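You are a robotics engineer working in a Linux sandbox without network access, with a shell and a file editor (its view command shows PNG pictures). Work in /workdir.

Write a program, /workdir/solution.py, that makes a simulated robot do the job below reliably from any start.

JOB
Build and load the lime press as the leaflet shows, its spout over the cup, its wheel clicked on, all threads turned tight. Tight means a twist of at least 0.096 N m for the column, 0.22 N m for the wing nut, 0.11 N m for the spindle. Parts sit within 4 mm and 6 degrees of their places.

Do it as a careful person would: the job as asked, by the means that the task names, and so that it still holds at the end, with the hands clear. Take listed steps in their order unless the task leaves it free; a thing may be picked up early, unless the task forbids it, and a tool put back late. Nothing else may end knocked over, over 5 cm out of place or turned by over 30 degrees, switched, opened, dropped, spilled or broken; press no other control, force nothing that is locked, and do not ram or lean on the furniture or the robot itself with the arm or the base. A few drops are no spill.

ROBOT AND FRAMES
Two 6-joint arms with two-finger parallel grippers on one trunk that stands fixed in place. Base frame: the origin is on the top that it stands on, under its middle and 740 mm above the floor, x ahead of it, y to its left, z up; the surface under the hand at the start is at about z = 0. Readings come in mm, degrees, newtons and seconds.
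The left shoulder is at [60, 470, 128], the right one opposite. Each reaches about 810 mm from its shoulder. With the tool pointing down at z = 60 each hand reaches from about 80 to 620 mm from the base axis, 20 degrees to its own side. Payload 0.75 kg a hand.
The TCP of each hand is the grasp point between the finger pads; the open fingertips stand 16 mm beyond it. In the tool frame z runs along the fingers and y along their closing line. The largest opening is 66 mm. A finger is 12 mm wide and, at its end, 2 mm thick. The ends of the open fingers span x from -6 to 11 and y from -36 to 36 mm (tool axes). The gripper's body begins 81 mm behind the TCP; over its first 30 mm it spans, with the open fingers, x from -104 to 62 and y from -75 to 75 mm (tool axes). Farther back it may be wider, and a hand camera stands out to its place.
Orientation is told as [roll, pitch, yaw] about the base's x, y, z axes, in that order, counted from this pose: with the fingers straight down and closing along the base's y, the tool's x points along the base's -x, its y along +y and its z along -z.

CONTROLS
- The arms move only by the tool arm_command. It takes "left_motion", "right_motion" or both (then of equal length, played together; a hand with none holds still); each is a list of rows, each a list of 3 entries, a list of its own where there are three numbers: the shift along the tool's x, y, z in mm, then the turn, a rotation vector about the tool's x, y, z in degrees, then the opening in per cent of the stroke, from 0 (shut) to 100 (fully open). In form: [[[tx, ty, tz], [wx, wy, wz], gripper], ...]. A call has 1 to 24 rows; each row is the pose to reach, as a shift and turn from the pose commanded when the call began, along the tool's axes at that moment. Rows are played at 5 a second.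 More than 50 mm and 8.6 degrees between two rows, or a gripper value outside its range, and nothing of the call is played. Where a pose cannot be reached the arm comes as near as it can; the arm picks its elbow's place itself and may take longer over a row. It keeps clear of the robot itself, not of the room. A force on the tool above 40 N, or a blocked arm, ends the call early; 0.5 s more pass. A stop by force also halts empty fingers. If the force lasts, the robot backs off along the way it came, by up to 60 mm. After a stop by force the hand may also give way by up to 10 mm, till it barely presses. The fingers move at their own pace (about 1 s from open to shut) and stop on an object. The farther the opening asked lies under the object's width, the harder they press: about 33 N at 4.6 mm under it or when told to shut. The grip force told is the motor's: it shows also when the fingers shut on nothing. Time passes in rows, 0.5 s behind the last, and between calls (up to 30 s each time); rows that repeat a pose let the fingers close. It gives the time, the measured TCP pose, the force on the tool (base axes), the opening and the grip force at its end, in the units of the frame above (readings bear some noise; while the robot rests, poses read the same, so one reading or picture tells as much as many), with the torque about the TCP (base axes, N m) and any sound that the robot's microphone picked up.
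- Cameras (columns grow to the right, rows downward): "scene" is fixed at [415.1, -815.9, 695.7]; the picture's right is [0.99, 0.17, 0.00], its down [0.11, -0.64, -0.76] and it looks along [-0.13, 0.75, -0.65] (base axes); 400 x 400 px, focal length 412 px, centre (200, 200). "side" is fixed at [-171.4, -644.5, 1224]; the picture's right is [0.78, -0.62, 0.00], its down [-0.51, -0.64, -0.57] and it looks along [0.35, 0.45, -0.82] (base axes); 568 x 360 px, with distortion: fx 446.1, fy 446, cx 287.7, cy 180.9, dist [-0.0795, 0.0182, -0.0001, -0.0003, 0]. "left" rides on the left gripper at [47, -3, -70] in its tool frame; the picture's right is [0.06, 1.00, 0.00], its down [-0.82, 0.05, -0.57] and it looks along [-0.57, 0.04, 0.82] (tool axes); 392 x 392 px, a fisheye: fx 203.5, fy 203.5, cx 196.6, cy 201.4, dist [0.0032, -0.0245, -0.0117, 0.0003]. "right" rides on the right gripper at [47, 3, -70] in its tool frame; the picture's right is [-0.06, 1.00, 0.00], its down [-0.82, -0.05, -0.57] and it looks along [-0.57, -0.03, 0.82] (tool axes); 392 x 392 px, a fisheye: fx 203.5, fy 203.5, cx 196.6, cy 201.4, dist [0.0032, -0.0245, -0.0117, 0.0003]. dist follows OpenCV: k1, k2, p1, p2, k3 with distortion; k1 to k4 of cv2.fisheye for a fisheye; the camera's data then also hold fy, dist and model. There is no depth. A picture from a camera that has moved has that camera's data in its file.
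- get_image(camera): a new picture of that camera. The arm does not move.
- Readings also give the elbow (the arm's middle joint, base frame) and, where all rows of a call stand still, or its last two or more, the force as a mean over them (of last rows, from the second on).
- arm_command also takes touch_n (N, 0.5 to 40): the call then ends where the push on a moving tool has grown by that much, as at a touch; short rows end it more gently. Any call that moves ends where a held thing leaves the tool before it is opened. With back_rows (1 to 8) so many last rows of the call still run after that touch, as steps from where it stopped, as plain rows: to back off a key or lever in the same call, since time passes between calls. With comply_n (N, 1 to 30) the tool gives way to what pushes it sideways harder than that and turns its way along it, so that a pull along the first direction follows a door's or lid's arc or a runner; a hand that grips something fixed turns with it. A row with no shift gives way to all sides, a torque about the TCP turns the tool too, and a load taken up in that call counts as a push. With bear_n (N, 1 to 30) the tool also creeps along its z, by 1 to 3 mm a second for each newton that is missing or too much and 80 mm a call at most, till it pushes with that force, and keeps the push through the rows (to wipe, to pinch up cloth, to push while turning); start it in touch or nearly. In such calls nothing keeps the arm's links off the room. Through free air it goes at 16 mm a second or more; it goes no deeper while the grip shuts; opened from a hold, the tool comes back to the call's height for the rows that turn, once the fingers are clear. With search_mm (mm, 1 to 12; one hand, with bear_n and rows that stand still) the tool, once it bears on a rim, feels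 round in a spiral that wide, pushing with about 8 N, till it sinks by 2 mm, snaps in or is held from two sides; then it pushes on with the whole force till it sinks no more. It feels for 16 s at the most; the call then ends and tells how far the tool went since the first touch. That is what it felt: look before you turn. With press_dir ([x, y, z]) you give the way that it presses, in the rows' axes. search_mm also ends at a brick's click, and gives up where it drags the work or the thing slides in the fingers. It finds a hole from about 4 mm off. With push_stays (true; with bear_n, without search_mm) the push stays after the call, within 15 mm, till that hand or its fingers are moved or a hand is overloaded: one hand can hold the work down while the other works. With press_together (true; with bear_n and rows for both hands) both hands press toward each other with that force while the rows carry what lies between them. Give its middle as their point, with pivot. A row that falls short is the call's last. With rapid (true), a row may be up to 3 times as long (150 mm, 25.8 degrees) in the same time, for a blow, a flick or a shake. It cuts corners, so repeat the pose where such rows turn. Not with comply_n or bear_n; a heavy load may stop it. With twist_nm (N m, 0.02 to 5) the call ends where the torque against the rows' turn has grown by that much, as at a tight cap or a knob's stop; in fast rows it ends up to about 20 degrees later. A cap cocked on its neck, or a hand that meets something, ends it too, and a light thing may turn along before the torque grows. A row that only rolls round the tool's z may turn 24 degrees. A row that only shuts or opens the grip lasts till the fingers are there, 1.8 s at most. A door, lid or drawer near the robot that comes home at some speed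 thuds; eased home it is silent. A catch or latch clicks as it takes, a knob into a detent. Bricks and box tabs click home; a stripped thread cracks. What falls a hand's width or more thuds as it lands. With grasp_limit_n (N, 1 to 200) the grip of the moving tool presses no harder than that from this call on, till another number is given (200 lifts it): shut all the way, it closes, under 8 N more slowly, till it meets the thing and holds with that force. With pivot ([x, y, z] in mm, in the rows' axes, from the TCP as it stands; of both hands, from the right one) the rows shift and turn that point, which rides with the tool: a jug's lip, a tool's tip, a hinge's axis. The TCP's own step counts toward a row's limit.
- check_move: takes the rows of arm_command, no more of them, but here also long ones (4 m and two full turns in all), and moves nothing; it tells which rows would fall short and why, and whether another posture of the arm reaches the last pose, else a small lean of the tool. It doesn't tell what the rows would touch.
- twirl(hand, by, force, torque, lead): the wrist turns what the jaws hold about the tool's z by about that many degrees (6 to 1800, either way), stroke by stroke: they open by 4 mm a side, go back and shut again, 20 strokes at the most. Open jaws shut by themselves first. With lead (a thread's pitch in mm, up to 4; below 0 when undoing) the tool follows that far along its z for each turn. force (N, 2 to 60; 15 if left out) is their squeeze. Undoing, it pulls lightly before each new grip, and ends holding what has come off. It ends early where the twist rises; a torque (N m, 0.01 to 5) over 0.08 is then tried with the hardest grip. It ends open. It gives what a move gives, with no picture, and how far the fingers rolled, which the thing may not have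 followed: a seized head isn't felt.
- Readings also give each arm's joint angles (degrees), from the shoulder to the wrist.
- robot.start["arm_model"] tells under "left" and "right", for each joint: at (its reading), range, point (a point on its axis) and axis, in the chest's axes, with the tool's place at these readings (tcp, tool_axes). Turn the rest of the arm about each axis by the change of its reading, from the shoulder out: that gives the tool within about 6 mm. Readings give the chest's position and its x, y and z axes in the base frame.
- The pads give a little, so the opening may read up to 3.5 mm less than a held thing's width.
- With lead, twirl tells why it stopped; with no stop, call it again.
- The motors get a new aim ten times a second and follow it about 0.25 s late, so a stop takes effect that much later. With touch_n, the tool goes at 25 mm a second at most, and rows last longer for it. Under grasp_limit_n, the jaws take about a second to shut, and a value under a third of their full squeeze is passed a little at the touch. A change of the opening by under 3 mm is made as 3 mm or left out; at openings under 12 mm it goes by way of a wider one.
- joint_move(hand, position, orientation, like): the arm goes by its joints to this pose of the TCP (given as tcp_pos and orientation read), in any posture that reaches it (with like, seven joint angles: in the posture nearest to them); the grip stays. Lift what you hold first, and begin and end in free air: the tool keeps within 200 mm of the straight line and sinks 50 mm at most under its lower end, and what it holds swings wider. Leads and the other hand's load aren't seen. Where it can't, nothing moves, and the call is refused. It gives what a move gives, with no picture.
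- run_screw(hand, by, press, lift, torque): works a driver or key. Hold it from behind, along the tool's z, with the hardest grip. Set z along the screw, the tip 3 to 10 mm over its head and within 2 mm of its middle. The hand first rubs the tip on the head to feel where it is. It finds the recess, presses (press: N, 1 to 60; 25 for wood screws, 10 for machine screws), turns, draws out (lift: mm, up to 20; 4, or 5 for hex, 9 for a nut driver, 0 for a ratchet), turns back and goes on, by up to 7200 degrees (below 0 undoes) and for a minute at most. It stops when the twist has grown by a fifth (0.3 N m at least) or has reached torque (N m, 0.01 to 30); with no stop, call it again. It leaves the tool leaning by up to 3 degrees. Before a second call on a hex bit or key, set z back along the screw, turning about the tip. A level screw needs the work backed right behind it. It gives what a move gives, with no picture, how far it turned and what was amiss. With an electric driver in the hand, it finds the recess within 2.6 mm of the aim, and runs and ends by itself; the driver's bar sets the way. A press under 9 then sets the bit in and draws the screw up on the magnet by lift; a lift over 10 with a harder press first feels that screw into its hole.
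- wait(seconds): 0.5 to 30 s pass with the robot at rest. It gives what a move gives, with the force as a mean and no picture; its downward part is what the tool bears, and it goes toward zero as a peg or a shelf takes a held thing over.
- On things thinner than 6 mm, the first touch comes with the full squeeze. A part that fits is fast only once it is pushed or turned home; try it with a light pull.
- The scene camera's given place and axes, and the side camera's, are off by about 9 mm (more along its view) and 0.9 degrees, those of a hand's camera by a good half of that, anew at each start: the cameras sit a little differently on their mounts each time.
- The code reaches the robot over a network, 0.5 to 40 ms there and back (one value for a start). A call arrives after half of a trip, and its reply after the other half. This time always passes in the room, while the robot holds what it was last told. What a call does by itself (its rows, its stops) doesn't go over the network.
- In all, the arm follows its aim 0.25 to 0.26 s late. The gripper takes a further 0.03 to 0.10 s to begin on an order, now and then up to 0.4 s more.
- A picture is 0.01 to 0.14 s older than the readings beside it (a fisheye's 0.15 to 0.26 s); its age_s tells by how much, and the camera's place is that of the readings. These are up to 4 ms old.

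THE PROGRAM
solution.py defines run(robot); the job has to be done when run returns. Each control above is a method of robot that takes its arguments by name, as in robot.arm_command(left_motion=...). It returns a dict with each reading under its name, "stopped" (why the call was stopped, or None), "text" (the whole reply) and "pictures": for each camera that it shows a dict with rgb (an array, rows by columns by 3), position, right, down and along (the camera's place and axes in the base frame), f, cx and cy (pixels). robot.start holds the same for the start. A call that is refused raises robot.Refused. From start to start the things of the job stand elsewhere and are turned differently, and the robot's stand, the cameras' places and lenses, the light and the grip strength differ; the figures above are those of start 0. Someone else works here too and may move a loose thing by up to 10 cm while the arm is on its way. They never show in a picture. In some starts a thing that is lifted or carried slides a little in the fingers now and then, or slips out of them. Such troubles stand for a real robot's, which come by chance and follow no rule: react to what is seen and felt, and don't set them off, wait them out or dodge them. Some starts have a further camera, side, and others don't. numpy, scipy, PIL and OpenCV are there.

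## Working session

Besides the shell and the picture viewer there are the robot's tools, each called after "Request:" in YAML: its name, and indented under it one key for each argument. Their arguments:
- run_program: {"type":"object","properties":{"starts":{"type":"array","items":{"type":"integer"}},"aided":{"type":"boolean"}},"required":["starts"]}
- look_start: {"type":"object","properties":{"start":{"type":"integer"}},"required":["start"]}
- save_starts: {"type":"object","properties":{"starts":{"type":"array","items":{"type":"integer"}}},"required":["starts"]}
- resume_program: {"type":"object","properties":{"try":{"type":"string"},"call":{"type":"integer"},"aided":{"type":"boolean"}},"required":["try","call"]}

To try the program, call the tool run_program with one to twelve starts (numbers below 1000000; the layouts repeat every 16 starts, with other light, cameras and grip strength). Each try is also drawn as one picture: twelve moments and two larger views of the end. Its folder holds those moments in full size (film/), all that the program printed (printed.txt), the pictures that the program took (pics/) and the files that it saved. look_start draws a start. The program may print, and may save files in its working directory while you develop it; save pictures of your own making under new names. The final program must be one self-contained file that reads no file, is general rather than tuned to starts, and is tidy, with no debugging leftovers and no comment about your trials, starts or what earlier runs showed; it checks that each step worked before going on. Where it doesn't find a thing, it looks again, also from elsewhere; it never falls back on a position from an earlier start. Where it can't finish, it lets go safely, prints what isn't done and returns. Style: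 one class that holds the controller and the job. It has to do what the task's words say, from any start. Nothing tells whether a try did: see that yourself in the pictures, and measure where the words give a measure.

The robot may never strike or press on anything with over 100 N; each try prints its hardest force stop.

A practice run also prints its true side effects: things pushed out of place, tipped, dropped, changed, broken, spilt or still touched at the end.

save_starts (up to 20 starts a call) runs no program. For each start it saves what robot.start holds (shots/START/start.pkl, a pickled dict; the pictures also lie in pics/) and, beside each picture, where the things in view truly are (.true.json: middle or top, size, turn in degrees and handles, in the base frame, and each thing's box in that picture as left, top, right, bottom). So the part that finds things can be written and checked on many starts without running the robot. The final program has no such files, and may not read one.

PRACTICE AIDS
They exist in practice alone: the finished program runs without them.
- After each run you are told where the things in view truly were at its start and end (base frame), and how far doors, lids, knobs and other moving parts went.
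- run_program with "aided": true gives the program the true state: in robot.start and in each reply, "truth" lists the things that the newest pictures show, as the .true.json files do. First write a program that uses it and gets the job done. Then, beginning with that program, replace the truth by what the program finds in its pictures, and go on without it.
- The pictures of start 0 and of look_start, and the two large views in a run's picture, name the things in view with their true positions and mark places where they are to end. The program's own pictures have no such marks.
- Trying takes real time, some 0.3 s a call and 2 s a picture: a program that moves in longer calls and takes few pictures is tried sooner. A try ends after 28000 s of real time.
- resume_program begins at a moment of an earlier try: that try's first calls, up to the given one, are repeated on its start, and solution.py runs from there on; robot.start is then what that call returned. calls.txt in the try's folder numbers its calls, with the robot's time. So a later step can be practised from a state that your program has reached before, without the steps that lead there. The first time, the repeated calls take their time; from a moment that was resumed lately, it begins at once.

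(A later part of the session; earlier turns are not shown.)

```bash
cd /workdir; cat src/p_hand.py
```

```text
    # ------------------------------------------------------------ taking and carrying

    def room_at(self, arm, goal, obstacles, carried):
        """The room round the hand at a pose, or less than none where the arm cannot take that pose."""
        if reach_to_spare(arm.shoulder, goal) < 2:
            return -1.0
        return self.clearance(arm, joints_for(arm.shoulder, goal), obstacles, carried)

    def look_at(self, arm, part, earlier=(), farther=0):
        """Takes a close view of a part, from a direction unlike those of the earlier views."""
        target = place(part.frame, part.shape.middle)
        marks = place(part.frame, surface_points(part.shape.solids)[::3])
        azimuth, now = heading(target - arm.shoulder), self.joints(arm)
        obstacles, others, fingers = self.obstacles(), self.obstacles([part]), self.carried_points(arm)
        options = []
        for roll, lean, distance in itertools.product(range(-90, 91, 15), (-15, 0, 15, 30, 45), (0, 35, 80, 150)):
            goal = self.viewpoint(target, azimuth + roll, lean, 135 + part.shape.height / 2 + farther + distance)
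            eye = place(goal, arm.mount[:3, 3])
            alike = sum(max(0.0, 50 - angle(eye - target, view.camera[:3, 3] - target)) for view in earlier)
            effort = 0.1 * np.abs(joints_for(arm.shoulder, goal) - now).max()
            options.append((0.3 * distance + 0.3 * abs(lean - 15) + 0.05 * abs(roll) + alike + effort, eye, goal))
        ranked = []
        for cost, eye, goal in sorted(options, key=lambda option: option[0]):
            if len(ranked) > 2 and cost > ranked[2][0]:
                break
            if self.room_at(arm, goal, obstacles, fingers) > 18:
                ranked.append((cost + 100 * (1 - clear_sight(marks, eye, others).mean()), goal))
                ranked.sort(key=lambda option: option[0])
        for _, goal in ranked[:3]:
            with contextlib.suppress(Trouble):
                self.travel(arm, goal)
                return self.look(arm)
        raise Trouble(f"the {arm.name} hand gets no view of the {part.kind}")

    def close_views(self, part, arm=None, farther=0):
        """Two views of the place where a part is thought to be; none if the hand cannot get there."""
        arm, views = arm or self.nearest_arm(part.frame[:3, 3]), []
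        with contextlib.suppress(Trouble):
            for _ in range(2):
                views.append(self.look_at(arm, part, views, farther))
        return views

    def leads(self, part):
        """Places at which a part may be, from ever wider looks."""
        if part.frame is not None:
            last = place(part.frame, part.shape.middle)
            yield from [part.frame] if part.hints is None else part.hints
            part.frame, part.fallen = pose([*last[:2], 5]), True
            yield from self.spot(part, self.close_views(part, farther=120))[:3]
        for shift in (0, 32, -30, 10):
            part.frame = None
            yield from self.spot(part, self.look_round(shift))[:4]
            part.fallen = True

    def locate(self, part, arm=None):
        """Measures a loose part in two close views; where it is not there, looks for it nearby, then all over."""
        part.misses = []
        for part.frame in self.leads(part):
            for _ in range(2):
                views = self.close_views(part, arm)
                if views and self.measure(part, views):
                    part.misses, part.hints = [], None
                    return views
                part.misses.append(place(part.frame, part.shape.middle))
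                arm = None
                if not self.glimpse(part, views):
                    break
        part.frame = None
        raise Missing(f"the {part.kind} is not to be found")

    def glimpse(self, part, views):
        """Tells whether views that were meant for one place show the part at another, and notes that one."""
        for part.frame in self.spot(part, views)[:2]:
            if self.measure(part, views):
                return True
        return False

    def nearest_arm(self, point):
        return min(self.arms.values(), key=lambda arm: norm(arm.shoulder - point))

    def measure(self, part, views):
        """Takes the pose of a part from close views, if they show it near where it is thought to be."""
        result = rest_near(part.shape, part.frame, views, self.floors(), self.obstacles([part]))
        colour = colour_match(part.shape, result.frame, views)
        DEBUG and print("  measure", part.kind, place(result.frame, part.shape.middle), result.frame[:3, 2].round(2).tolist(), "support %.2f colour %.2f" % (result.support, colour))
        twins = [other.frame for other in self.parts if other.kind == part.kind and other is not part and other.frame is not None]
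        poor = result.support < (0.35 if part.shape.rests else 0.42) or colour < (0.5 if part.kind == "nut" else 0.3)
        if poor or any(norm(place(twin - result.frame, part.shape.middle)) < 9 for twin in twins):
            return False
        part.frame = result.frame
        return True

    def strain(self, arm, tool, widths, uprights, slack=0.0):
        """What speaks against a pose of the hand: little room, little reach or a twisted wrist."""
        spare = reach_to_spare(arm.shoulder, tool)
        if spare + slack < 2:
            return np.inf
        q = joints_for(arm.shoulder, tool)
        fingers = distance_to(uprights, place(tool, np.vstack([finger_points(width) for width in widths])))
        hand = self.clearance(arm, q, uprights + self.floors(), np.zeros((0, 3))) if fingers + slack > 0.8 else -np.inf
        if hand + slack < 5:
            return np.inf
        return (3 * max(0.0, 6 - fingers) + max(0.0, 20 - hand) + 0.5 * max(0.0, 20 - spare) + 0.04 * abs(q[5])
                + 0.06 * abs(q[3]))

    def floors(self):
        """The table, the boards and the base's plate."""
        return [(np.eye(4), [TABLE])] + [(frame, solids[:1]) for frame, solids in self.furniture()]

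    def uprights(self, without):
        """All that stands on the floors, but for one part."""
        return [(frame, solids[1:]) for frame, solids in self.furniture()] + self.placed([without])

    def floor_under(self, point):
        """The height of the floor at a point."""
        return max(height for height in (0, 10, PLATE_TOP) if distance_to(self.floors(), np.array([[*point[:2], height - 1]])) < 0)

    def off_floor(self, tool, grip, floors):
        """The tool pose drawn back just so far that the fingertips clear the floor, or None if that is too far."""
        tips = np.vstack([finger_points(width) for width in (grip.opening, grip.width)])
        for back in np.arange(0, max(2.5, 0.7 * grip.depth), 0.8):
            drawn = tool @ pose(-Z * back)
            if distance_to(floors, place(drawn, tips)) > 0.6:
                return drawn, back
        return None, np.inf

    def plan(self, part, goal=None, arms=None):
        """The best hand and grip to take a part from where it lies to a goal, or else to its site; None if there is none."""
        goals, lift = [goal], 24
        if goal is None:
            goals = [moved(self.goal(part), Z * part.site.release) @ spin for spin in self.turns_of(part)]
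            lift = part.site.entry + 12 - part.site.release
        uprights, plans = self.uprights(part), []
        lowest = place(part.frame, surface_points(part.shape.solids))[:, 2].min()
        sunk = np.clip(lowest - self.floor_under(place(part.frame, part.shape.middle)), -5, 0)
        floors = [(moved(frame, Z * sunk), solids) for frame, solids in self.floors()]
        ledges = [(frame, solids) for frame, solids in floors if solids[0].high[2] + sunk > lowest + 5]
        for arm in arms or self.arms.values():
            ends = {}
            for grip in GRIPS[part.kind]:
                tool = part.frame @ grip.tool
                if tool[2, 2] > -0.55 or abs(tool[2, 1]) > 0.42 or reach_to_spare(arm.shoulder, tool) < 2:
                    continue
                tool, back = self.off_floor(tool, grip, floors)
                if tool is None or min(reach_to_spare(arm.shoulder, each) for each in self.way_out(tool, grip)) < 0:
                    continue
                key = (grip.lean, grip.width) if len(goals) > 2 else id(grip)
                if key not in ends:
                    ends[key] = min(self.end_strain(arm, goal @ grip.tool, grip, lift, uprights) for goal in goals)
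                cost = ends[key] + grip.cost + 4 * back * (not grip.low)
                cost += 250 * max(0.0, abs(tool[2, 1]) - 0.08) * (abs(grip.lean) > 45)
                cost += 12 * sum(arm is other and angle(grip.tool[:3, 2], failed.tool[:3, 2]) < 12 for other, failed in part.failures)
                if cost < np.inf:
                    cost += self.strain(arm, tool, (grip.opening, grip.width), uprights)
                    cost += 3 * max(0.0, 4 - distance_to(ledges, place(tool, finger_points(grip.opening))))
                    plans.append(Data(arm=arm, grip=grip, tool=tool, hold=inverse(tool) @ part.frame, cost=cost,
                                      touch=grip.low and back > 0))
        for plan in sorted((plan for plan in plans if plan.cost < np.inf), key=lambda plan: plan.cost)[:30]:
            if all(self.allowed(plan.arm, tool) for tool in (plan.tool, *self.way_out(plan.tool, plan.grip))):
                return plan
        return None

    def way_out(self, tool, grip):
        """The poses in front of a grip and above it."""
        return tool @ pose(-Z * (22 + PAD[2] - place(inverse(grip.tool), grip.point)[2])), moved(tool, Z * 14)

    def end_strain(self, arm, tool, grip, lift, uprights, slack=0.0):
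        """What speaks against setting a load down in this pose of the hand, coming from lift above it."""
        spare = min(reach_to_spare(arm.shoulder, each) for each in (moved(tool, Z * lift), tool @ pose(-Z * 20)))
        if spare + slack < 1 or abs(tool[2, 1]) > 0.45 or tool[2, 2] > 0.05 + 0.03 * slack:
            return np.inf
        return self.strain(arm, moved(tool, Z * 2), [grip.width + 4], uprights, slack) + 5 * max(0.0, 1 - spare)

    def settle(self, arm, goal, tolerance=0.8, pace=4.0):
        """Brings the tool to a pose and corrects what the joints' friction leaves over."""
        for _ in range(4):
            self.slide(arm, goal, pace)
            error = difference(self.tool(arm), goal)
            if (norm(error[:2]) < tolerance and abs(error[2]) < 1.8 * tolerance) or self.pressed(arm):
                break

    def pick(self, part):
        """Takes up a part in such a way that it can be set in its place; lays it anew first if that helps."""
        for turns_left in (2, 1, 0):
            views = self.locate(part)
            plan = self.plan(part)
            cost = plan.cost if plan else np.inf
            if not (turns_left and cost > 45 and self.lay_anew(part, views, cost - 12)):
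                break
        if plan is None:
            raise Trouble(f"no hand can take the {part.kind} to its place")
        return self.lift(self.grasp(part, plan, views))

    def grasp(self, part, plan, views):
        """Closes in on a part, takes a last look and grips it; gives the arm."""
        arm, grip, planned = plan.arm, plan.grip, part.frame
        DEBUG and print("  plan", part.kind, plan.arm.name, "lean", plan.grip.lean, "w", plan.grip.width, "cost %.0f" % plan.cost)
        if arm is not views[0].arm:
            views = self.locate(part, arm)
            shift = place(part.frame - planned, part.shape.middle)
            if norm(shift) > 15 or angle(part.frame[:3, 2], planned[:3, 2]) > 8:
                raise Trouble(f"the {part.kind} has been moved")
            if not part.shape.period or norm(difference(part.frame, planned)[3:]) > 10:
                part.frame = moved(planned, shift)
        self.travel(arm, self.way_out(part.frame @ inverse(plan.hold), grip)[0])
        views, hiding = views + [self.look(arm)], self.obstacles([part])
        result = fit_part(part.shape, part.frame, views, (2, 2, 2, 1, 1, 2), (4, 2.5, 2), hiding=hiding)
        last = fit_part(part.shape, result.frame, views[-1:], (1, 1, 1, 0.5, 0.5, 1), (2.5, 2), hiding=hiding)
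        DEBUG and print("  last look %.2f %.2f" % (result.support, last.support), difference(result.frame, part.frame), difference(last.frame, result.frame))
        if last.support < (0.15 if part.shape.rests else 0.25):
            part.failures.append((arm, grip))
            raise Trouble(f"the {part.kind} is not where it was seen")
        part.frame = last.frame
        goal = part.frame @ inverse(plan.hold)
        arm.opening = grip.opening
        self.slide(arm, goal @ pose(-Z * (norm(self.tool(arm)[:3, 3] - goal[:3, 3]) - 16)), 8)
        self.slide(arm, goal @ pose(-Z * 5), 8)
        self.settle(arm, goal, 1.0)
        if plan.touch:
            self.slide(arm, moved(goal, -Z * 3), 3)
        before = self.tool(arm)
        if (before - goal)[2, 3] < 4:
            self.grip(arm, 0, grasp_limit_n=grip.squeeze)
        DEBUG and print("  grasp", difference(before, goal), "w", self.width(arm), "f", self.reply[arm.name + "_grip_force"], self.reply[arm.name + "_ft_force"])
        if not -4 < self.width(arm) - grip.width < 3:
            self.let_go(arm, grip.opening)
            part.failures.append((arm, grip))
            raise Trouble(f"the {part.kind} is not in the fingers")
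        found = inverse(before) @ part.frame
        arm.load, arm.grip, part.seat, part.source = part, grip, None, part.frame
        arm.hold = swung(plan.hold, place(plan.hold, grip.point), Y * difference(found, plan.hold)[4])
        arm.hold = moved(arm.hold, place(found - arm.hold, grip.point) * [1, 0, 1])
        return arm

    def lift(self, arm):
        """Raises the load clear of what lies round it."""
        tool, points, obstacles = self.tool(arm), self.carried_points(arm), self.obstacles([arm.load])
        rise = next((rise for rise in range(14, 80, 6) if distance_to(obstacles, place(tool, points) + Z * rise) > 4), 14)
        self.slide(arm, moved(tool, Z * rise), 10)
        return arm

    def let_go(self, arm, opening, back=25):
        """Opens the fingers and draws them back."""
        if arm.load:
            arm.load.frame = self.tool(arm) @ arm.hold
        arm.load = arm.hold = None
        self.grip(arm, opening, grasp_limit_n=200)
        self.slide(arm, self.tool(arm) @ pose(-Z * back), 12)

    def put_down(self, arm, frame):
        """Sets the load down where it can rest."""
        self.travel(arm, self.hold_at(arm, frame, 24), pace=36)
        self.slide(arm, self.hold_at(arm, frame, 6), 6)
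        self.settle(arm, self.hold_at(arm, frame, 0.5), 1.2)
        self.let_go(arm, min(arm.grip.opening, arm.grip.width + 10))
        self.grip(arm, OPEN)

    def open_places(self, part, arm):
        """Points on the table or a board with room all round, those handiest for the arm first."""
        obstacles, places = self.uprights(part) + [(self.base(), BASE.solids)], []
        reach = max(norm(corner - part.shape.middle) for body in part.shape.solids for corner in body.corners)
        for azimuth, radius in itertools.product(range(-15, 70, 5), range(250, 440, 20)):
            point = self.facing(arm, azimuth, radius, 10)[:3, 3]
            levels = {self.floor_under(each) for each in circle(min(reach, 50) + 12, 0, point[:2], 12)}
            room = distance_to(obstacles, circle(reach, 15, point[:2], 16))
            if len(levels) == 1 and room > 10 and abs(point[1]) < 500 and self.is_free(point + Z * 8, part):
                places.append((room - 0.1 * abs(radius - 340), np.r_[point[:2], levels.pop()]))
        return [point for _, point in sorted(places, key=lambda entry: -entry[0])]

    def lay_anew(self, part, views, limit):
        """Moves a part to a place from which it is easier to take on, if both moves cost no more than the limit."""
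        source, arm, options = part.frame, views[0].arm, []
        for point, swing in itertools.product(self.open_places(part, arm)[:12:4], (0, 45, -45, 90, -90, 180)):
            part.frame = laid(part.shape, source, point, heading(point - arm.shoulder) + swing)
            onward = self.plan(part)
            options.append((onward.cost if onward else np.inf, part.frame))
        part.frame, plans = source, []
        for cost, goal in sorted(options, key=lambda option: option[0])[:10]:
            plan = cost <= limit and self.plan(part, goal)
            if plan and plan.cost <= limit:
                plans.append((min(cost, 150) + plan.cost, plan, goal))
        if plans:
            _, plan, goal = min(plans, key=lambda entry: entry[0])
            self.put_down(self.lift(self.grasp(part, plan, views)), goal)
        return bool(plans)

    def check_hold(self, arm, view):
        """Sees how the load lies in the fingers."""
        part, tool = arm.load, self.tool(arm)
        axes = np.kron(np.eye(2), tool[:3, :3])
        lever = np.eye(6)
        lever[:3, 3:] = np.cross(np.eye(3), arm.hold[:3, :3] @ (part.shape.middle - arm.grip.point)).T * np.pi / 180
        doubt = axes @ lever @ np.diag([1.5, 0.5, 2] + ([2, 4, 2] if part.kind == "nut" else [0.7, 2, 0.7])) ** 2 @ lever.T @ axes.T
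        doubt[5, 5] += 2.5 ** 2 * (part.shape.period == 360)
        result = fit_part(part.shape, tool @ arm.hold, [view], doubt, (8, 5, 3, 2))
        if result.support < 0.45:
            slips = itertools.product(range(-9, 10, 3), range(-9, 13, 3), range(-15, 16, 5))
            guesses = [tool @ moved(swung(arm.hold, place(arm.hold, arm.grip.point), Y * pitch), [x, 0, z]) for x, z, pitch in slips]
            fits = [fit_part(part.shape, guess, [view], doubt, (5, 3, 2)) for guess in best_shifts(part.shape, guesses, [view], (0, 0, 0))]
            result = max([result] + fits, key=lambda each: each.support + 0.06 * (each is result))
        DEBUG and print("  hold %.2f" % result.support, result.count, difference(inverse(tool) @ result.frame, arm.hold))
        if result.support > 0.4:
            arm.hold = inverse(tool) @ result.frame
```

```bash
cd /workdir; cat src/q_set.py src/s_job.py
```

```text
    # ------------------------------------------------------------ looking at the press

    def in_view(self, without=()):
        """The parts as they may hide others from a camera, those in the hands included."""
        for arm in self.arms.values():
            if arm.load:
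                arm.load.frame = self.tool(arm) @ arm.hold
        return self.placed(without)

    def sight_base(self, view):
        """Takes up where the base stands now; tells whether that is near where it was, or None if it is hidden."""
        self.doubt[24:, 24:] += np.diag([0.8, 0.8, 0.3]) ** 2
        before = self.base()
        seen = self.learn_from_base(view, (8, 5, 3, 2.5), self.in_view())
        view.arm.local = view.local
        DEBUG and (seen is False or norm(difference(self.base(), before)) > 1) and print("  base", seen, difference(self.base(), before)[[0, 1, 5]])
        return seen

    def sight_crossbar(self, views):
        """Takes up where the views show the top of the press; tells whether they do."""
        bar = next(part for part in self.parts if part.kind == "crossbar")
        fitted = [part for part in self.parts if part.seat is not None and part.site.high and part.kind in TOP_RIMS]
        form = crossbar_with([(part.kind, (inverse(bar.seat) @ part.seat)[:3, 3]) for part in fitted])
        hiding = self.in_view([bar, *fitted, *(part for part in self.parts if part.kind == "column")])
        expected = self.base() @ bar.seat
        fits = [fit_part(form, guess, views, (1.5, 1.5, 0.8, 0.2, 0.2, 1), (3, 2.5, 2), hiding=hiding)
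                for guess in best_shifts(form, [expected], views, (7.5, 7.5, 0), hiding)]
        best = max(fits, key=lambda result: result.support - 0.015 * norm((result.frame - expected)[:3, 3]))
        DEBUG and (best.support < 0.42 or norm((best.frame - expected)[:2, 3]) > 2.5) and print("  bar %.2f" % best.support, best.count, difference(best.frame, expected)[[0, 1, 2, 5]])
        if best.support < 0.33:
            return False
        self.drift = best.frame @ inverse(expected)
        self.follow_base()
        return True

    def sight_site(self, arm, site):
        """Takes a look at a site; tells whether the base, and whether the top of the press, may be trusted."""
        view = self.look(arm)
        seen = self.sight_base(view)
        if arm.load:
            self.check_hold(arm, view)
        return seen is not False, not site.high or self.sight_crossbar([view])

    def face(self, arm, site, pose_of):
        """Takes the hand to a pose over a site and makes sure that the site is where it is thought to be."""
        self.travel(arm, pose_of(), pace=36)
        if not all(self.sight_site(arm, site)):
            self.find_base_again(arm)
            self.travel(arm, pose_of(), pace=36)
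            if not self.sight_site(arm, site)[1]:
                raise Trouble("the crossbar is not where it should be")

    # ------------------------------------------------------------ setting parts in their places

    def offset(self, part):
        """How far a seated part lies off the middle of its site, in the base's axes."""
        return np.zeros(3) if part is None or part.seat is None else (part.seat - part.site.at)[:3, 3] * [1, 1, 0]

    def goal(self, part):
        """Where a part is to rest: halfway between its site and the middle of the part that it lies in."""
        return self.press() @ moved(part.site.at, self.offset(part.site.on) / 2)

    def seat(self, part, frame):
        part.frame, part.seat, part.fallen = frame, inverse(self.press()) @ frame, False

    def turns_of(self, part):
        period = 15 if part.kind == "nut" else part.shape.period or 15
        return [pose(rotation=turn(Z * yaw)) for yaw in range(0, 360, period)]

    def height(self, arm, goal):
        """How far the load is above a goal."""
        return place(self.tool(arm) @ arm.hold, arm.grip.point * [1, 1, 0])[2] - goal[2, 3]

    def hold_at(self, arm, goal, height, shift=np.zeros(3)):
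        return moved(goal, shift + Z * height) @ inverse(arm.hold)

    def hover(self, arm):
        """Brings the load over its site and takes a look at both; gives its goal, turned as the hand likes it."""
        part, site = arm.load, arm.load.site
        for _ in range(3):
            uprights, before, spins = self.uprights(part), arm.hold, self.turns_of(part)
            strains = [self.end_strain(arm, self.hold_at(arm, self.goal(part) @ spin, site.release), arm.grip,
                                       site.entry + 12 - site.release, uprights, slack=4) for spin in spins]
            if min(strains) == np.inf:
                raise Trouble(f"the {part.kind} lies badly in the fingers")
            spin = spins[np.argmin(strains)]
            self.face(arm, site, lambda: self.hold_at(arm, self.goal(part) @ spin, site.entry + 12))
            if norm(difference(arm.hold, before)[3:]) < 6:
                break
        return self.goal(part) @ spin

    def press_to(self, arm, goal, height, shift=np.zeros(3)):
        """Lowers the load towards a height; gives the height that it gets to."""
        start = self.height(arm, goal)
        heights = list(np.linspace(start, height, int(abs(start - height) / 3) + 2)[1:]) + [height]
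        self.run_joints(arm, [joints_for(arm.shoulder, self.hold_at(arm, goal, h, shift)) for h in heights], contact=True)
        return self.height(arm, goal)

    def poke(self, arm, goal, shift):
        """Lowers the load onto its seat from just above; gives the height at which it comes to rest."""
        site = arm.load.site
        self.slide(arm, self.hold_at(arm, goal, site.entry + 7, shift), 5)
        self.settle(arm, self.hold_at(arm, goal, site.entry + 3, shift), max(0.6, site.step / 2.5))
        error = (self.tool(arm) @ arm.hold)[:3, 3] - goal[:3, 3]
        if norm((error - shift)[:2]) > 5:
            raise Trouble(f"the {arm.load.kind} cannot be brought over its place")
        reached = self.press_to(arm, goal, max(site.entry - 6, -2.5), shift)
        if site.entry - 3 < reached < site.entry + 2 and (self.reply[arm.name + "_ft_force"][2] < 6 or site.push > 9):
            reached = self.press_to(arm, goal, max(site.entry - site.push, -site.push / 2), shift)
        DEBUG and print("  poke", shift[:2], "at", error, "reached %.1f of %.1f" % (reached, site.entry), self.reply[arm.name + "_ft_force"])
        return reached

    def feed(self, arm, goal):
        """Pokes the load at its seat, in widening rings, until it sinks past the entry; gives the shift that fits."""
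        site = arm.load.site
        entry = site.entry if site.sink >= 3 else self.poke(arm, goal, unit(self.tool(arm)[:3, 1] * [1, 1, 0]) * 6)
        rings = [ring * site.step * turn(Z * (at + 30 * ring)) @ X for ring in (1, 2) for at in range(0, 360, 60 // ring)]
        for shift in [np.zeros(3)] + rings[:18 if arm.load.attempt else 6]:
            if self.poke(arm, goal, shift) < entry - site.sink:
                return shift
        self.slide(arm, self.hold_at(arm, goal, site.entry + 12), 5)
        raise Trouble(f"the {arm.load.kind} does not go into its place")

    def lower(self, arm, goal):
        """Lowers the load from over its seat and lets go of it."""
        part, site = arm.load, arm.load.site
        if site.release >= site.entry:
            self.settle(arm, self.hold_at(arm, goal, site.entry + 3))
            self.settle(arm, self.hold_at(arm, goal, site.release))
        else:
            shift = self.feed(arm, goal)
            if self.height(arm, goal) > site.release + 1 and site.sink >= 3:
                self.press_to(arm, goal, site.release, shift)
        self.let_go(arm, min(arm.grip.opening, arm.grip.width + (4.5 if part.kind == "lime" else 9)))
        self.seat(part, moved(goal, Z * site.release * (part.kind in THREADS)))
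        self.grip(arm, OPEN)

    def set_in(self, part):
        """Takes up a part, unless a hand holds it already, and sets it on its site."""
        arm = self.holder(part) or self.pick(part)
        self.lower(arm, self.hover(arm))

    def holder(self, part):
        return next((arm for arm in self.arms.values() if arm.load is part), None)

    def two_views(self, part):
        arm = self.busy or self.nearest_arm(part.frame[:3, 3])
        views = [self.look(arm)] if self.busy else []
        while len(views) < 2:
            views.append(self.look_at(arm, part, views))
        return views

    def inspect(self, part, views):
        """Tells whether the views show a part on its seat; if they do not, it counts as loose again."""
        form, site = part.shape, part.site
        for view in views:
            self.sight_base(view)
        views = [self.aligned(view) for view in views]
        if site.high:
            self.sight_crossbar(views)
        goal, hiding = self.goal(part), self.in_view([part])
        rise = np.clip(part.frame[2, 3] - goal[2, 3], 0, site.release) * (part.kind in THREADS)
        guess = pose(goal[:3, 3] + Z * rise, turn(Z * heading(part.frame[:3, 0])))
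        seated = refit(form, [guess], views, (site.slack[0] + 2, site.slack[0] + 2, 1), 0.4, hiding)
        if form.period == 360:
            seated = aim_spout(form, seated.frame, views, hiding)
        loose = refit(form, [guess], views, (7.5, 7.5, 12), 4, hiding)
        found = loose if 0.85 * loose.support > seated.support else seated
        offset = (inverse(self.press()) @ found.frame - site.at)[:3, 3] * [1, 1, 0]
        above, yaw = (found.frame - guess)[2, 3], heading(found.frame[:3, 0]) - heading(goal[:3, 0])
        errors = [max(norm(offset), norm(offset - self.offset(site.on))), above, -above, angle(found.frame[:3, 2], Z),
                  abs(wrap(yaw)) * (form.period == 360)]
        DEBUG and print("  inspect", part.kind, "%.2f %.2f" % (seated.support, loose.support), offset[:2], np.array(errors))
        if found.support < 0.25 or (errors > site.slack * (1 + 0.12 * part.attempt)).any():
            part.frame, part.seat, part.fallen = found.frame, None, True
            return False
        offset *= min(1.0, site.play / (norm(offset) + 1e-6))
        self.seat(part, self.press() @ moved(site.at, offset + Z * rise) @ pose(rotation=turn(Z * yaw * (part.kind != "crossbar"))))
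        return True

    def turns_up(self, part):
        """Tells whether a part that has given trouble rests on its seat after all."""
        if not part.fallen or self.holder(part):
            return False
        self.find_base_again(self.busy or self.nearest_arm(self.goal(part)[:3, 3]))
        views = self.locate(part)
        return norm((part.frame - self.goal(part))[:2, 3]) < 12 and self.inspect(part, views)

    def stack(self, part):
        """Sets a part in its place and sees that it sits there."""
        if not self.turns_up(part):
            if part.seat is None:
                self.set_in(part)
            if not self.inspect(part, self.two_views(part)):
                raise Trouble(f"the {part.kind} does not sit in its place")

    def load(self, lime):
        """Lets a slice down into the basket and sees that it lies in the middle."""
        basket = lime.site.on
        if basket.seat is None:
            self.stack(basket)
        self.stack(lime)
        for _ in range(2 * (lime.attempt < 3)):
            if max(norm(self.offset(lime)), norm(self.offset(lime) - self.offset(basket))) > 2.7:
                self.centre(lime, basket)
                self.stack(basket)
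                self.stack(lime)

    def centre(self, lime, basket):
        """Lifts the basket off the disc and pushes a slice to the middle with its wall."""
        plan = self.plan(basket, arms=[self.busy])
        if plan:
            arm = self.grasp(basket, plan, self.two_views(basket))
            goal, lift = pose(self.goal(basket)[:3, 3], turn(Z * heading(basket.frame[:3, 0]))), basket.site.entry + 4
            self.slide(arm, moved(self.tool(arm), Z * lift), 4)
            self.sight_site(arm, basket.site)
            goal[:3, 3] = self.goal(basket)[:3, 3]
            push = unit((goal - lime.frame)[:3, 3] * [1, 1, 0]) * LIME_ROOM
            self.settle(arm, self.hold_at(arm, goal, lift, 0.5 * push), 1.0, 2)
            self.settle(arm, self.hold_at(arm, goal, lift, push), 0.7, 1)
            DEBUG and print("  centre", push, (self.tool(arm) @ arm.hold - goal)[:3, 3])
            self.lower(arm, goal)

    # ------------------------------------------------------------ the job

    def steps(self):
        """Gives each part its site, and the leaflet's steps in their order, each as what is done and with which part."""
        parts = {kind: [part for part in self.parts if part.kind == kind] for kind in SHAPES}
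        (cup,), (pan,), (disc,), (basket,), (plunger,), (bar,), (spindle,), (wheel,) = (parts[kind] for kind in (
            "cup", "pan", "disc", "basket", "plunger", "crossbar", "spindle", "wheel"))
        sides, threaded = (STUD_SPAN, -STUD_SPAN), (8, 6, 6, 12, 0)
        steps = [
            (self.stack, cup, site([RING_AT, 0, PLATE_TOP], 7.3, play=2, slack=(3.8, 3.5, 3.5, 5, 0))),
            (self.stack, pan, site([PRESS_AT, 0, 52], 8, 1.6, yaw=180, play=1.5)),
            (self.stack, disc, site([PRESS_AT, 0, 63.2], 8, 1.3, on=pan, play=4)),
            (self.stack, basket, site([PRESS_AT, 0, 63.2], 8, on=disc, play=6)),
            *((self.load, lime, site([PRESS_AT, 0, 125.2 - drop], drop, release=drop, on=basket, play=9, slack=(10, 14, 7, 25, 0)))
              for lime, drop in zip(parts["lime"], (54, 42))),
            (self.stack, plunger, site([PRESS_AT, 0, 96.2], 29, release=1, on=basket, play=8)),
            *((self.fasten, column, site([PRESS_AT, side, PLATE_TOP], 16, release=5, slack=threaded))
              for column, side in zip(parts["column"], sides)),
            (self.stack, bar, site([PRESS_AT, 0, 156.5], 28.5, 1.0, yaw=90, slack=(5, 4.5, 4.5, 4, 0))),
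            *((self.stack, washer, site([PRESS_AT, side, 168.5], 16.5, 1.3, release=5.5, high=True, slack=(5, 9, 7, 25, 0)))
              for washer, side in zip(parts["washer"], sides)),
            *((self.fasten, nut, site([PRESS_AT, side, 171], 14, 1.5, release=7.5, high=True, slack=threaded))
              for nut, side in zip(parts["nut"], sides)),
            (self.fasten, spindle, site([PRESS_AT, 0, 152], 22.5, 2.0, release=20, sink=1.1, high=True, slack=threaded)),
            (self.click_on, wheel, site([PRESS_AT, 0, 218], 12, 1.3, release=2, push=18, high=True, slack=(5, 7, 7, 8, 0))),
        ]
        for _, part, part.site in steps:
            part.attempt = 0
        return [(self.move_off, part) for part in parts["nut"] + [spindle]] + [step[:2] for step in steps]

    def move_off(self, part):
        """Lays a small part that lies close to the base farther off, while the press is not yet in the way."""
        def close():
            return distance_to([(self.base(), [PLATE])], place(part.frame, part.shape.middle)[None]) < 59

        if part.attempt < 3 and part.frame is not None and close():
            views = self.locate(part)
            if close():
                self.lay_anew(part, views, 80)

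    def carry_out(self, action, part):
        """Does one step; after trouble it clears the hand and tries again."""
        searches = 0
        for part.attempt in range(7):
            try:
                return action(part)
            except (Trouble, self.robot.Refused) as trouble:
                print(f"{trouble}.")
                with contextlib.suppress(Trouble, self.robot.Refused):
                    self.recover(put_back=part.attempt % 2 or action == self.move_off)
                searches += isinstance(trouble, Missing)
                if searches > 1:
                    break
        raise Trouble(f"the {part.kind} cannot be fitted")

    def recover(self, put_back):
        """Raises the working hand; an empty one is opened, a load may be put back to be taken anew."""
        arm = self.busy
        if arm is None:
            return
        if not arm.load:
            self.grip(arm, min(OPEN, self.width(arm) + 10), grasp_limit_n=200)
        tool = self.tool(arm)
        ways = [moved(tool, Z * 25), tool @ pose(-Z * 25), moved(tool, Z * 15 + unit(arm.shoulder - tool[:3, 3]) * 15)]
        obstacles, carried = self.obstacles([arm.load]), self.carried_points(arm)
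        best = max(ways, key=lambda way: self.room_at(arm, way, obstacles, carried))
        if reach_to_spare(arm.shoulder, best) > 0:
            self.slide(arm, best, 8)
        if not arm.load:
            self.grip(arm, OPEN)
        elif put_back:
            arm.load.failures.append((arm, arm.grip))
            self.put_down(arm, arm.load.source)

    def withdraw(self):
        """Puts down what is still held and takes the hands away from the press."""
        for _ in range(3):
            with contextlib.suppress(Trouble, self.robot.Refused):
                if self.busy and self.busy.load:
                    self.put_down(self.busy, self.busy.load.source)
                if self.busy:
                    self.park(self.busy)
                return
            with contextlib.suppress(Trouble, self.robot.Refused):
                self.recover(put_back=False)

    def prepare(self):
        """Finds the base and the parts, and calibrates both hands at the base."""
        self.take_stock(self.calibrate())
        for arm in self.arms.values():
            for roll, lean in ((0, 25), (50, 5), (-50, 5)):
                with contextlib.suppress(Trouble):
                    self.view_base(arm, roll, lean, 170, 120)
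        self.started = True

    def build(self):
        steps = None
        try:
            self.prepare()
            steps = self.steps()
            while steps:
                self.carry_out(*steps[0])
                steps.pop(0)
            print("The press is built and loaded.")
        except (Trouble, self.robot.Refused) as trouble:
            print(f"Stopped: {trouble}. Not fitted:", ", ".join(part.kind for action, part in steps if action != self.move_off) if steps else "all parts")
        finally:
            self.withdraw()
```

```bash
cd /workdir; cat src/r_turn.py src/x_dbg.py src/z_run.py ex_full.py off.py t26.py t23.py dev.py show.py
```

```text
    # ------------------------------------------------------------ turning threads

    def over(self, arm, point, depth, roll):
        """The most upright tool pose that has a point between the pads, with the wrist at this roll."""
        azimuth = heading(point - arm.shoulder)
        for lean in np.arange(0, 40, 0.5):
            axes = tool_axes(azimuth, lean)
            tool = pose(point - axes[:, 2] * (PAD[2] - depth), axes)
            if norm(tool[:3, 3] - HAND_LENGTH * tool[:3, 2] - arm.shoulder) < 599:
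                break
        return tool @ pose(rotation=turn(Z * roll))

    def twist(self, arm):
        """The torque that the wrist exerts clockwise."""
        return -float(self.read_pose(arm.name)[:3, 2] @ self.reply[arm.name + "_moment"])

    def wrist(self, arm):
        return self.read_joints(arm)[5]

    def roll(self, arm, by, pace=23.0, **options):
        """Rolls the wrist; gives how far it has gone."""
        start = self.wrist(arm)
        steps = np.linspace(0, by, int(abs(by) / pace) + 2)[1:]
        self.send(arm, [pose(rotation=turn(Z * step)) for step in steps], **options)
        return self.wrist(arm) - start

    def to_go(self, part):
        """How far a threaded part has still to go down."""
        return (part.seat - part.site.at)[2, 3]

    def round_thread(self, arm, part, roll, rise=0.0):
        """The tool pose with the fingers round a threaded part, or that far above."""
        thread = THREADS[part.kind]
        depth = min(thread.depth, self.to_go(part) + thread.height - 2.5)
        return self.over(arm, part.frame[:3, 3] + Z * (thread.height + rise), depth, roll) @ pose(-X * thread.shift)

    def stroke(self, arm, part):
        """The wrist's roll at the start of a stroke, and the stroke's length.

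        A nut is held between its wings. A leaning hand keeps its pads nearly upright until the thread has taken well.
        """
        if part.kind == "nut":
            start = wrap(heading(part.frame[:3, 3] - arm.shoulder) - heading(part.frame[:3, 0]) + 60, 180) - 60
            return start, min(180.0, 160 - start)
        turns = (part.site.release - self.to_go(part)) / THREADS[part.kind].pitch
        lean = angle(self.round_thread(arm, part, 0)[:3, 2], -Z)
        half = np.degrees(np.arcsin(min(1.0, (4 + 7 * turns) / max(lean, 1.0))))
        return -half, 2 * half

    def wrist_friction(self, arm):
        """The torque that it takes to roll the empty hand."""
        self.roll(arm, -20)
        readings = []
        for _ in range(4):
            self.roll(arm, 5)
            readings.append(self.twist(arm))
        return float(np.clip(np.median(readings), 0.02, 0.2))

    def fasten(self, part):
        """Sets a threaded part on its thread and turns it down until it is tight."""
        if not self.turns_up(part) and part.seat is None:
            self.set_in(part)
        thread, arm = THREADS[part.kind], self.nearest_arm(part.frame[:3, 3])
        start, clear = self.stroke(arm, part)[0], part.shape.height - thread.height + thread.depth + 10
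        self.face(arm, part.site, lambda: self.round_thread(arm, part, start, clear))
        self.grip(arm, thread.opening, grasp_limit_n=thread.squeeze)
        friction = self.wrist_friction(arm)
        self.slide(arm, self.round_thread(arm, part, start, clear / 2), 8)
        DEBUG and print("  wind", part.kind, arm.name, "lean %.1f" % angle(self.tool(arm)[:3, 2], -Z), "start %.0f friction %.2f" % (start, friction))
        try:
            self.wind(arm, part, friction)
        finally:
            self.grip(arm, thread.opening, grasp_limit_n=200)
            self.slide(arm, moved(self.tool(arm), Z * clear), 12)
            self.grip(arm, OPEN)

    def wind(self, arm, part, friction):
        """Turns a part down its thread, stroke by stroke, and tightens it at the end."""
        thread, site, overdue = THREADS[part.kind], part.site, 0.0
        for count in range(32):
            start, length = self.stroke(arm, part)
            self.regrip(arm, part, start, thread.squeeze, look=count % 2 == 0)
            near_end = self.to_go(part) < 0.2 * site.release
            gone = self.turn_down(arm, part, length, pace=12.0 if near_end else 23.0, twist_nm=thread.notice)
            overdue += gone * (self.to_go(part) < 0.01)
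            DEBUG and print("  stroke %d gone %.0f left %.1f M %.2f w %.1f" % (count, gone, self.to_go(part), self.twist(arm), self.width(arm)), difference(self.tool(arm), self.round_thread(arm, part, self.wrist(arm)))[:3], near_truth(self, part))
            if (self.reply["stopped"] or overdue > 300) and self.tighten(arm, part, friction):
                if self.to_go(part) < 0.2 * site.release or self.tighten(arm, part, friction, anew=True):
                    return self.seat(part, moved(part.frame, -Z * self.to_go(part)))
            if overdue > 1100:
                break
        part.seat, part.fallen = None, True
        raise Trouble(f"the {part.kind} does not get tight")

    def holds(self, arm, part):
        """Whether the opening tells that the fingers are on the round body of a threaded part."""
        low, high = THREADS[part.kind].held
        return low < self.width(arm) < high

    def regrip(self, arm, part, roll, squeeze, look=False):
        """Opens the fingers, rolls them back, centres them anew round a threaded part and shuts them on it."""
        thread = THREADS[part.kind]
        for attempt, along in enumerate((0, 0, 2.5, -2.5)):
            if self.width(arm) < thread.opening - 3:
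                self.grip(arm, thread.opening)
            if abs(roll - self.wrist(arm)) > 4:
                self.roll(arm, roll - self.wrist(arm))
            if (look or attempt) and not any(self.sight_site(arm, part.site)):
                raise Trouble("the press has been moved")
            goal = self.round_thread(arm, part, roll) @ pose(-X * along)
            error = difference(self.tool(arm), goal)
            if norm(error[:2]) > 1.0 or abs(error[2]) > 2.0:
                self.settle(arm, goal)
            self.grip(arm, thread.width - 4.7, grasp_limit_n=squeeze)
            if self.holds(arm, part):
                return
            DEBUG and print("  missed", self.width(arm), difference(self.tool(arm), goal)[:3])
        part.seat, part.fallen = None, True
        raise Trouble(f"the {part.kind} is not on its thread")

    def turn_down(self, arm, part, by, **options):
        """Turns a held part on its thread and notes how far it has come; gives the turn."""
        gone = self.roll(arm, by, **options)
        drop = min(THREADS[part.kind].pitch * gone / 360, self.to_go(part))
        self.seat(part, pose(part.frame[:3, 3] - Z * drop, turn(Z * heading(self.tool(arm)[:3, 0]))))
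        return gone

    def tighten(self, arm, part, friction, anew=False):
        """Turns on in small steps with the full squeeze; tells whether the thread holds the wanted torque.

        The fingers slip on a round part before its thread can come to harm; a nut is turned by its wings.
        """
        winged, tight, torques = part.kind == "nut", THREADS[part.kind].tight, []
        if anew or not winged or self.wrist(arm) > 45 or not self.holds(arm, part):
            self.regrip(arm, part, self.stroke(arm, part)[0] if winged else -25.0, 200, look=anew)
        self.grip(arm, THREADS[part.kind].width - 8, grasp_limit_n=200)
        while self.holds(arm, part) and self.wrist(arm) < 160 and len(torques) < (28 if winged else 10):
            self.turn_down(arm, part, 4 if winged else 5)
            torques.append(self.twist(arm) - friction)
            if torques[-1] > tight if winged else len(torques) > 4 and np.median(torques[-4:]) > tight:
                DEBUG and print("  tight", np.array(torques).round(2).tolist(), "w", self.width(arm), near_truth(self, part))
                return self.holds(arm, part)
            if len(torques) > 5 and max(torques[-5:]) < 0.07:
                break
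        DEBUG and print("  not tight", np.array(torques).round(2).tolist(), "w", self.width(arm), near_truth(self, part))
        return False

    # ------------------------------------------------------------ the wheel

    def click_on(self, wheel):
        """Sets the wheel on the spindle's peg and presses on it with the fingertips until it clicks."""
        if not self.turns_up(wheel) and wheel.seat is None:
            self.clicked = False
            self.set_in(wheel)

        def top():
            return place(self.goal(wheel), Z * (wheel.shape.height + wheel.site.release))

        arm = self.nearest_arm(top())
        if not self.clicked:
            self.face(arm, wheel.site, lambda: self.over(arm, top() + Z * 22, 0, 0))
            self.grip(arm, 0, grasp_limit_n=200)
            self.settle(arm, self.over(arm, top() + Z * 3, 0, 0), 1.2)
            for force in (8, 14, 20, 25, 30, 30):
                self.send(arm, [np.eye(4)] * 6, bear_n=force, press_dir=(-self.tool(arm)[2, :3]).tolist())
                off = place(self.tool(arm), Z * PAD[2]) - top()
                DEBUG and print("  press", force, off, self.reply[arm.name + "_ft_force"], self.clicked)
                if self.clicked or norm(off[:2]) > 12 or off[2] < -10:
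                    break
            self.slide(arm, moved(self.tool(arm), Z * 12), 6)
            self.slide(arm, self.over(arm, top() + Z * 30, 0, 0), 10)
            self.grip(arm, OPEN)
        if not self.inspect(wheel, self.two_views(wheel)) or not self.clicked:
            raise Trouble("the wheel has not clicked on")


import pickle,time,traceback,base64,zlib,sys
np.set_printoptions(precision=1,suppress=True,linewidth=200)
T0=time.time(); LOG=[]; TRUTH={}; STATES={}; RESUME=[]
class Spy:
    def __init__(s,robot):
        s.r=robot; s.start=robot.start; s.n=0; s.note(robot.start); s.last=robot.start
    def note(s,r):
        if r.get('truth'):
            T=r['truth']; T=T['things'] if isinstance(T,dict) else T
            for n in {t['name'] for t in T}:
                new=[t for t in T if t['name']==n]
                if len(new)>=len(TRUTH.get(n,[])): TRUTH[n]=new
                else: TRUTH[n]=new+sorted(TRUTH[n],key=lambda o:-min(norm(np.subtract(o['centre'],t['centre'])) for t in new))[:len(TRUTH[n])-len(new)]
    def __getattr__(s,k):
        f=getattr(s.r,k)
        if k=='Refused': return f
        def g(**a):
            r=f(**a); s.n+=1; s.note(r); s.last=r
            if r.get('stopped') or 'out of reach' in r.get('text','') or any(w in r.get('text','').lower() for w in('sound','click','snap','thud','crack','heard')): print('  [%d %.0fs]'%(s.n,r.get('time',0)),' / '.join(l.replace('; the commanded pose is now the measured one','') for l in r['text'].split('\n') if l and not l.startswith(('left_','right_','chest','time')) and 'joints allow' not in l)[:200])
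            return r
        return g
_look=LimePress.look
def look(c,arm,tag=None):
    v=_look(c,arm); v.tag=tag or sys._getframe(1).f_code.co_name; v.n=c.robot.n; v.t=c.reply['time']; v.truth=c.robot.last.get('truth'); v.hold=None if arm.hold is None else arm.hold.copy(); v.load=arm.load and arm.load.kind
    v.errors=c.errors.copy(); v.parts=[(p.kind,None if p.frame is None else p.frame.copy()) for p in c.parts]; LOG.append(v)
    if len(LOG)>24: LOG[-24]=slim(LOG[-24])
    return v
LimePress.look=look
def slim(v):
    d=dict(vars(v)); d['arm']=Data(**{k:x for k,x in vars(v.arm).items() if k not in('load',)})
    for k in ('image','blocked','cues'): d.pop(k,0)
    return Data(**d)
def mark(c,name=''):
    d={k:x for k,x in vars(c).items() if k not in('robot','reply')}
    STATES[c.robot.n]=zlib.compress(pickle.dumps(d)); pickle.dump(STATES,open('states.pkl','wb')); print('== mark',c.robot.n,'t=%.0f wall=%.0f'%(c.reply['time'],time.time()-T0),name)
def save(c):
    pickle.dump(Data(views=[slim(v) for v in LOG],errors=c.errors,doubt=c.doubt,base_guess=c.base_guess,parts=[(p.kind,p.frame) for p in c.parts]),open('log.pkl','wb'))
    pickle.dump(STATES,open('states.pkl','wb'))
def say(c): print(' / '.join(l for l in c.reply['text'].split('\n') if l and not l.startswith(('left_','right_','chest','time'))))
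def tr(name): return [(t['centre'],t['yaw'],t['tilt']) for n in TRUTH if name in n for t in TRUTH[n]]
def rel(name):
    if 'red press base' not in TRUTH: return []
    b=TRUTH['red press base'][0]; R=turn(Z*(b['yaw']+90)).T
    return [((R@(np.array(t['centre'])-[*b['centre'][:2],0])).round(1).tolist(),t['yaw'],t['tilt']) for n in TRUTH if name in n for t in TRUTH[n]]
def P(c,kind,i=0): return [p for p in c.parts if p.kind==kind][i]
def near_truth(c,part):
    m=place(inverse(c.base())@part.frame,part.shape.middle)
    return min(rel(part.kind),key=lambda x:norm(x[0]-m),default='')
def run(robot):
    if RESUME and robot.start.get('time',1)>0:
        if 'right_tcp_pos' not in robot.start: robot.start=robot.wait(seconds=0.5)
        STATE=min(RESUME,key=lambda r:abs(r[0]-robot.start['time']))[1:]
        c=LimePress.__new__(LimePress); c.robot=Spy(robot); c.robot.n=STATE[0]; c.reply=robot.start; vars(c).update(pickle.loads(zlib.decompress(base64.b64decode(STATE[1]))))
        for p in c.parts: p.shape=SHAPES.get(p.kind,p.shape); [setattr(p,k,getattr(p,k,x)) for k,x in dict(fallen=False,lost=False,retried=False,failures=[]).items()]
        for k,b in c.boards.items(): b.shape=TRAY if k=='tray' else BOARD
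        if 'right_tcp_pos' not in c.reply: c.reply=robot.wait(seconds=0.5)
    else: c=LimePress(Spy(robot))
    try: experiment(c)
    except Exception: traceback.print_exc(file=sys.stdout)
    finally: save(c)


def run(robot):
    LimePress(robot).build()
def experiment(c):
    if not c.parts: c.prepare(); mark(c)
    steps=c.steps()
    for p in c.parts:
        if p.seat is not None and not p.site.play and getattr(p,'done',0): p.seat[:3,3]=p.site.at[:3,3]
    c.follow_base(); begun=any(getattr(p,'done',0) for p in c.parts)
    try:
        for f,p in steps:
            if f==c.move_off:
                if not begun: c.carry_out(f,p)
            elif not getattr(p,'done',0):
                c.carry_out(f,p); p.done=1; print('TRUE',p.kind,near_truth(c,p),tr('base')); mark(c,p.kind)
        out='ALL DONE'
    except Trouble as e: out='FAILED %s'%e
    finally: c.withdraw()
    print(' '*700); print(out)
from dev import *
for f in sorted(glob.glob('/workdir/src/[m-w]_*.py'))[:1]: exec(compile(''.join(open(g).read() for g in sorted(glob.glob('/workdir/src/[m-w]_*.py'))),'cls','exec'))
KIND={'slice':'lime'}
def kind_of(t): k=t['name'].split()[-1]; return KIND.get(k,k)
def ctl(L,n=14):
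    c=LimePress.__new__(LimePress); c.arms={v.arm.name:v.arm for v in L.views}; c.errors=L.errors; c.doubt=L.doubt; c.base_guess=L.base_guess; c.boards={}; c.parts=[]
    for h in HANDS:
        V=[v for v in L.views if v.arm.name==h]; w=white_of(V[:4]); [setattr(v.arm,"white",w) for v in V]
    return c
from off import *
import zlib
def state(run,n):
    d=pickle.loads(zlib.decompress(pickle.load(open(f'runs/{run}/states.pkl','rb'))[n]))
    c=LimePress.__new__(LimePress); vars(c).update(d); c.reply={'left_grip_width':66,'right_grip_width':66}
    for p in c.parts: p.shape=SHAPES[p.kind]
    for k,b in c.boards.items(): b.shape=TRAY if k=='tray' else BOARD
    return c
if __name__=='__main__':
    L=load('029_start1'); c=state('029_start1',653); T=c.boards['tray'].frame; print(T[:3,3],heading(T[:3,0]))
    V=L.views[97:100]; f=[f for k,f in L.views[99].parts if k=='nut'][0]
    r=fit_part(TRAY,T,V,(3,3,0.3,0.1,0.1,1),(10,6,3,2)); print(r.support,r.count,difference(r.frame,T))
    ims=[]
    for v in V:
        o=lambda fr,S:project(v,place(fr,outline(S,place(inverse(fr),v.camera[:3,3]),0.02)[:,0]))
        ims.append(draw(v.rgb,[o(f,SHAPES['nut']),o(T,TRAY),o(r.frame,TRAY)],half=90,k=2))
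    cv2.imwrite('v/s.png',np.hstack(ims))
from off import *
import json
LimePress.allowed=lambda *a:True
ROLL=int(sys.argv.pop(1))
def true_nuts(s):
    seen={}
    for f in glob.glob(f'shots/{s}/pics/*.true.json'):
        d=json.load(open(f)); T=d['things'] if isinstance(d,dict) else d
        for t in T:
            if 'nut' in t['name']: seen[tuple(t['centre'])]=t
    out=[]
    for t in seen.values():
        R=turn(Z*t['yaw'])@turn(X*t['tilt'])@turn(Z*(18*ROLL if t['tilt']>80 else 0)); t['centre'][2]+=0.6*(t['tilt']>80); out.append(pose(np.array(t['centre'])-R@SHAPES['nut'].middle,R))
    return out
for s in map(int,sys.argv[1:]):
    try: L=load(f'008_start{s}' if s<12 else f'024_start{s}')
    except Exception as e: print(s,e); continue
    c=ctl(L); c.started=True; c.busy=None; c.reply={'left_grip_width':66,'right_grip_width':66}
    for a in c.arms.values(): a.load=None
    c.take_stock([c.aligned(v) for v in L.views[:14]]); out=[]
    for p,fr in zip([p for p in c.parts if p.kind=='nut'],true_nuts(s)): p.frame=fr
    for f,p,st in c.steps():
        if p.kind=='nut':
            t=time.time(); goal=moved(c.goal(st),Z*st.release)
            pl=c.plan(p,[goal@x for x in c.turns_of(p)],st.entry+12-st.release)
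            if pl is None:
                def grasp(part,plan,views): out.append('RELAY(%s %s %d)'%(plan.grip.lean,plan.grip.width,plan.cost))
                def put(arm,goal): p.frame=goal; out.append(str(goal[:3,3].round()))
                c.grasp,c.put_down=grasp,put
                try: c.lay_anew(p,[Data(arm=c.nearest_arm(p.frame[:3,3]))],[goal@x for x in c.turns_of(p)],st.entry+12-st.release)
                except Trouble as e: out.append(str(e))
                pl=c.plan(p,[goal@x for x in c.turns_of(p)],st.entry+12-st.release)
            out.append('%s:%s'%(p.kind[:4],pl and '%s%d/%d w%d'%(pl.arm.name[0],pl.grip.lean,pl.cost,pl.grip.width))+('(%.0fs)'%(time.time()-t) if time.time()-t>4 else ''))
        c.seat(p,c.goal(st))
    print(s,' '.join(out),flush=True)
import pickle,glob,sys,time
for f in sorted(glob.glob('/workdir/src/[a-l]_*.py')): exec(compile(open(f).read(),f,'exec'))
from vis import sheet
np.set_printoptions(precision=2,suppress=True,linewidth=200)
SH={'left':np.array([60.,470,128]),'right':np.array([60.,-470,128])}
def rd(d,h):
    r,p,y=d[h+'_orientation']; return pose(d[h+'_tcp_pos'],turn(Z*y)@turn(Y*p)@turn(X*r)@DOWN)
def lens_of(p): return Data(f=p['f'],centre=np.array([p['cx'],p['cy']]),dist=p['dist'])
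def cam_of(p):
    u,_,v=np.linalg.svd(np.array([p['right'],p['down'],p['along']]).T); return pose(p['position'],u@v)
def hand_of(p,d): return min(HANDS,key=lambda h:norm(p['position']-np.array(d[h+'_tcp_pos'])))
def draw(rgb,pts,c=None,half=60,k=4,gamma=.8):
    c=np.round(np.median(pts[0],0) if c is None else c).astype(int); c=np.clip(c,half,392-half)
    a=(255*(rgb[c[1]-half:c[1]+half,c[0]-half:c[0]+half,::-1]/255.)**gamma).astype(np.uint8); a=cv2.resize(a,None,fx=k,fy=k,interpolation=cv2.INTER_CUBIC)
    for P,col in zip(pts,[(0,255,0),(255,0,255),(255,255,0),(0,0,255)]):
        for u in (P-c+half+.5)*k:
            if np.all(np.isfinite(u)) and np.abs(u).max()<1e4: cv2.circle(a,(int(u[0]*8-4),int(u[1]*8-4)),7,col,-1,cv2.LINE_AA,3)
    return a
from truthlib import truth
def load(path):
    L=pickle.load(open(f'/workdir/runs/{path}/log.pkl','rb'))
    for v in L.views:
        v.image=colour_image(v.rgb); v.blocked=grown(gripper_mask(v.lens,v.mount,v.width,v.rgb.shape[:2]),3)
    L.base=nudged(L.base_guess,np.r_[L.errors[24:26],0,0,0,L.errors[26]])
    return L
def up(v,g=.8): return np.ascontiguousarray((255*(v.rgb[::-1,::-1,::-1]/255.)**g).astype(np.uint8))
from dev import *
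def overlay(L,v,kinds=None,half=100,k=2,centre=None,frames=()):
    base=nudged(L.base_guess,np.r_[v.errors[24:26],0,0,0,v.errors[26]]); eye=v.camera[:3,3]
    tool=v.camera@inverse(v.mount); A=[];B=[]
    for kind,f in list(v.parts)+list(frames):
        if f is not None and kind!=v.load and (kinds is None or kind in kinds): A.append(project(v,place(f,outline(SHAPES[kind],place(inverse(f),eye),0.02)[:,0])))
    if v.load: f=tool@v.hold; B.append(project(v,place(f,outline(SHAPES[v.load],place(inverse(f),eye),0.02)[:,0])))
    C=project(v,place(base,base_edges(place(inverse(base),eye))[::2,0]))
    pts=[np.vstack(A or [[[-99,-99]]]),np.vstack(B or [[[-99,-99]]]),C]
    return draw(v.rgb,pts,np.array(centre or (196,170)),half,k)
if __name__=='__main__':
    L=load(sys.argv[1]); a=[x for x in sys.argv[2:] if '=' not in x]; o=dict(x.split('=') for x in sys.argv[2:] if '=' in x)
    if not a: print(' | '.join('%d %s %s %s n%d'%(i,v.arm.name[0],v.tag,v.load or '',v.n) for i,v in enumerate(L.views) if v.tag not in('survey','view_base'))); sys.exit()
    half=int(o.get('half',100)); k=int(o.get('k',2))
    ims=[overlay(L,L.views[int(i)],o['kinds'].split(',') if 'kinds' in o else None,half,k,eval(o.get('c','None'))) for i in a]
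    n=int(o.get('cols',3)); ims+=[0*ims[0]]*(-len(ims)%n if len(ims)>n else 0)
    cv2.imwrite('v/s.png',np.vstack([np.hstack(ims[i:i+n]) for i in range(0,len(ims),n)]))
```

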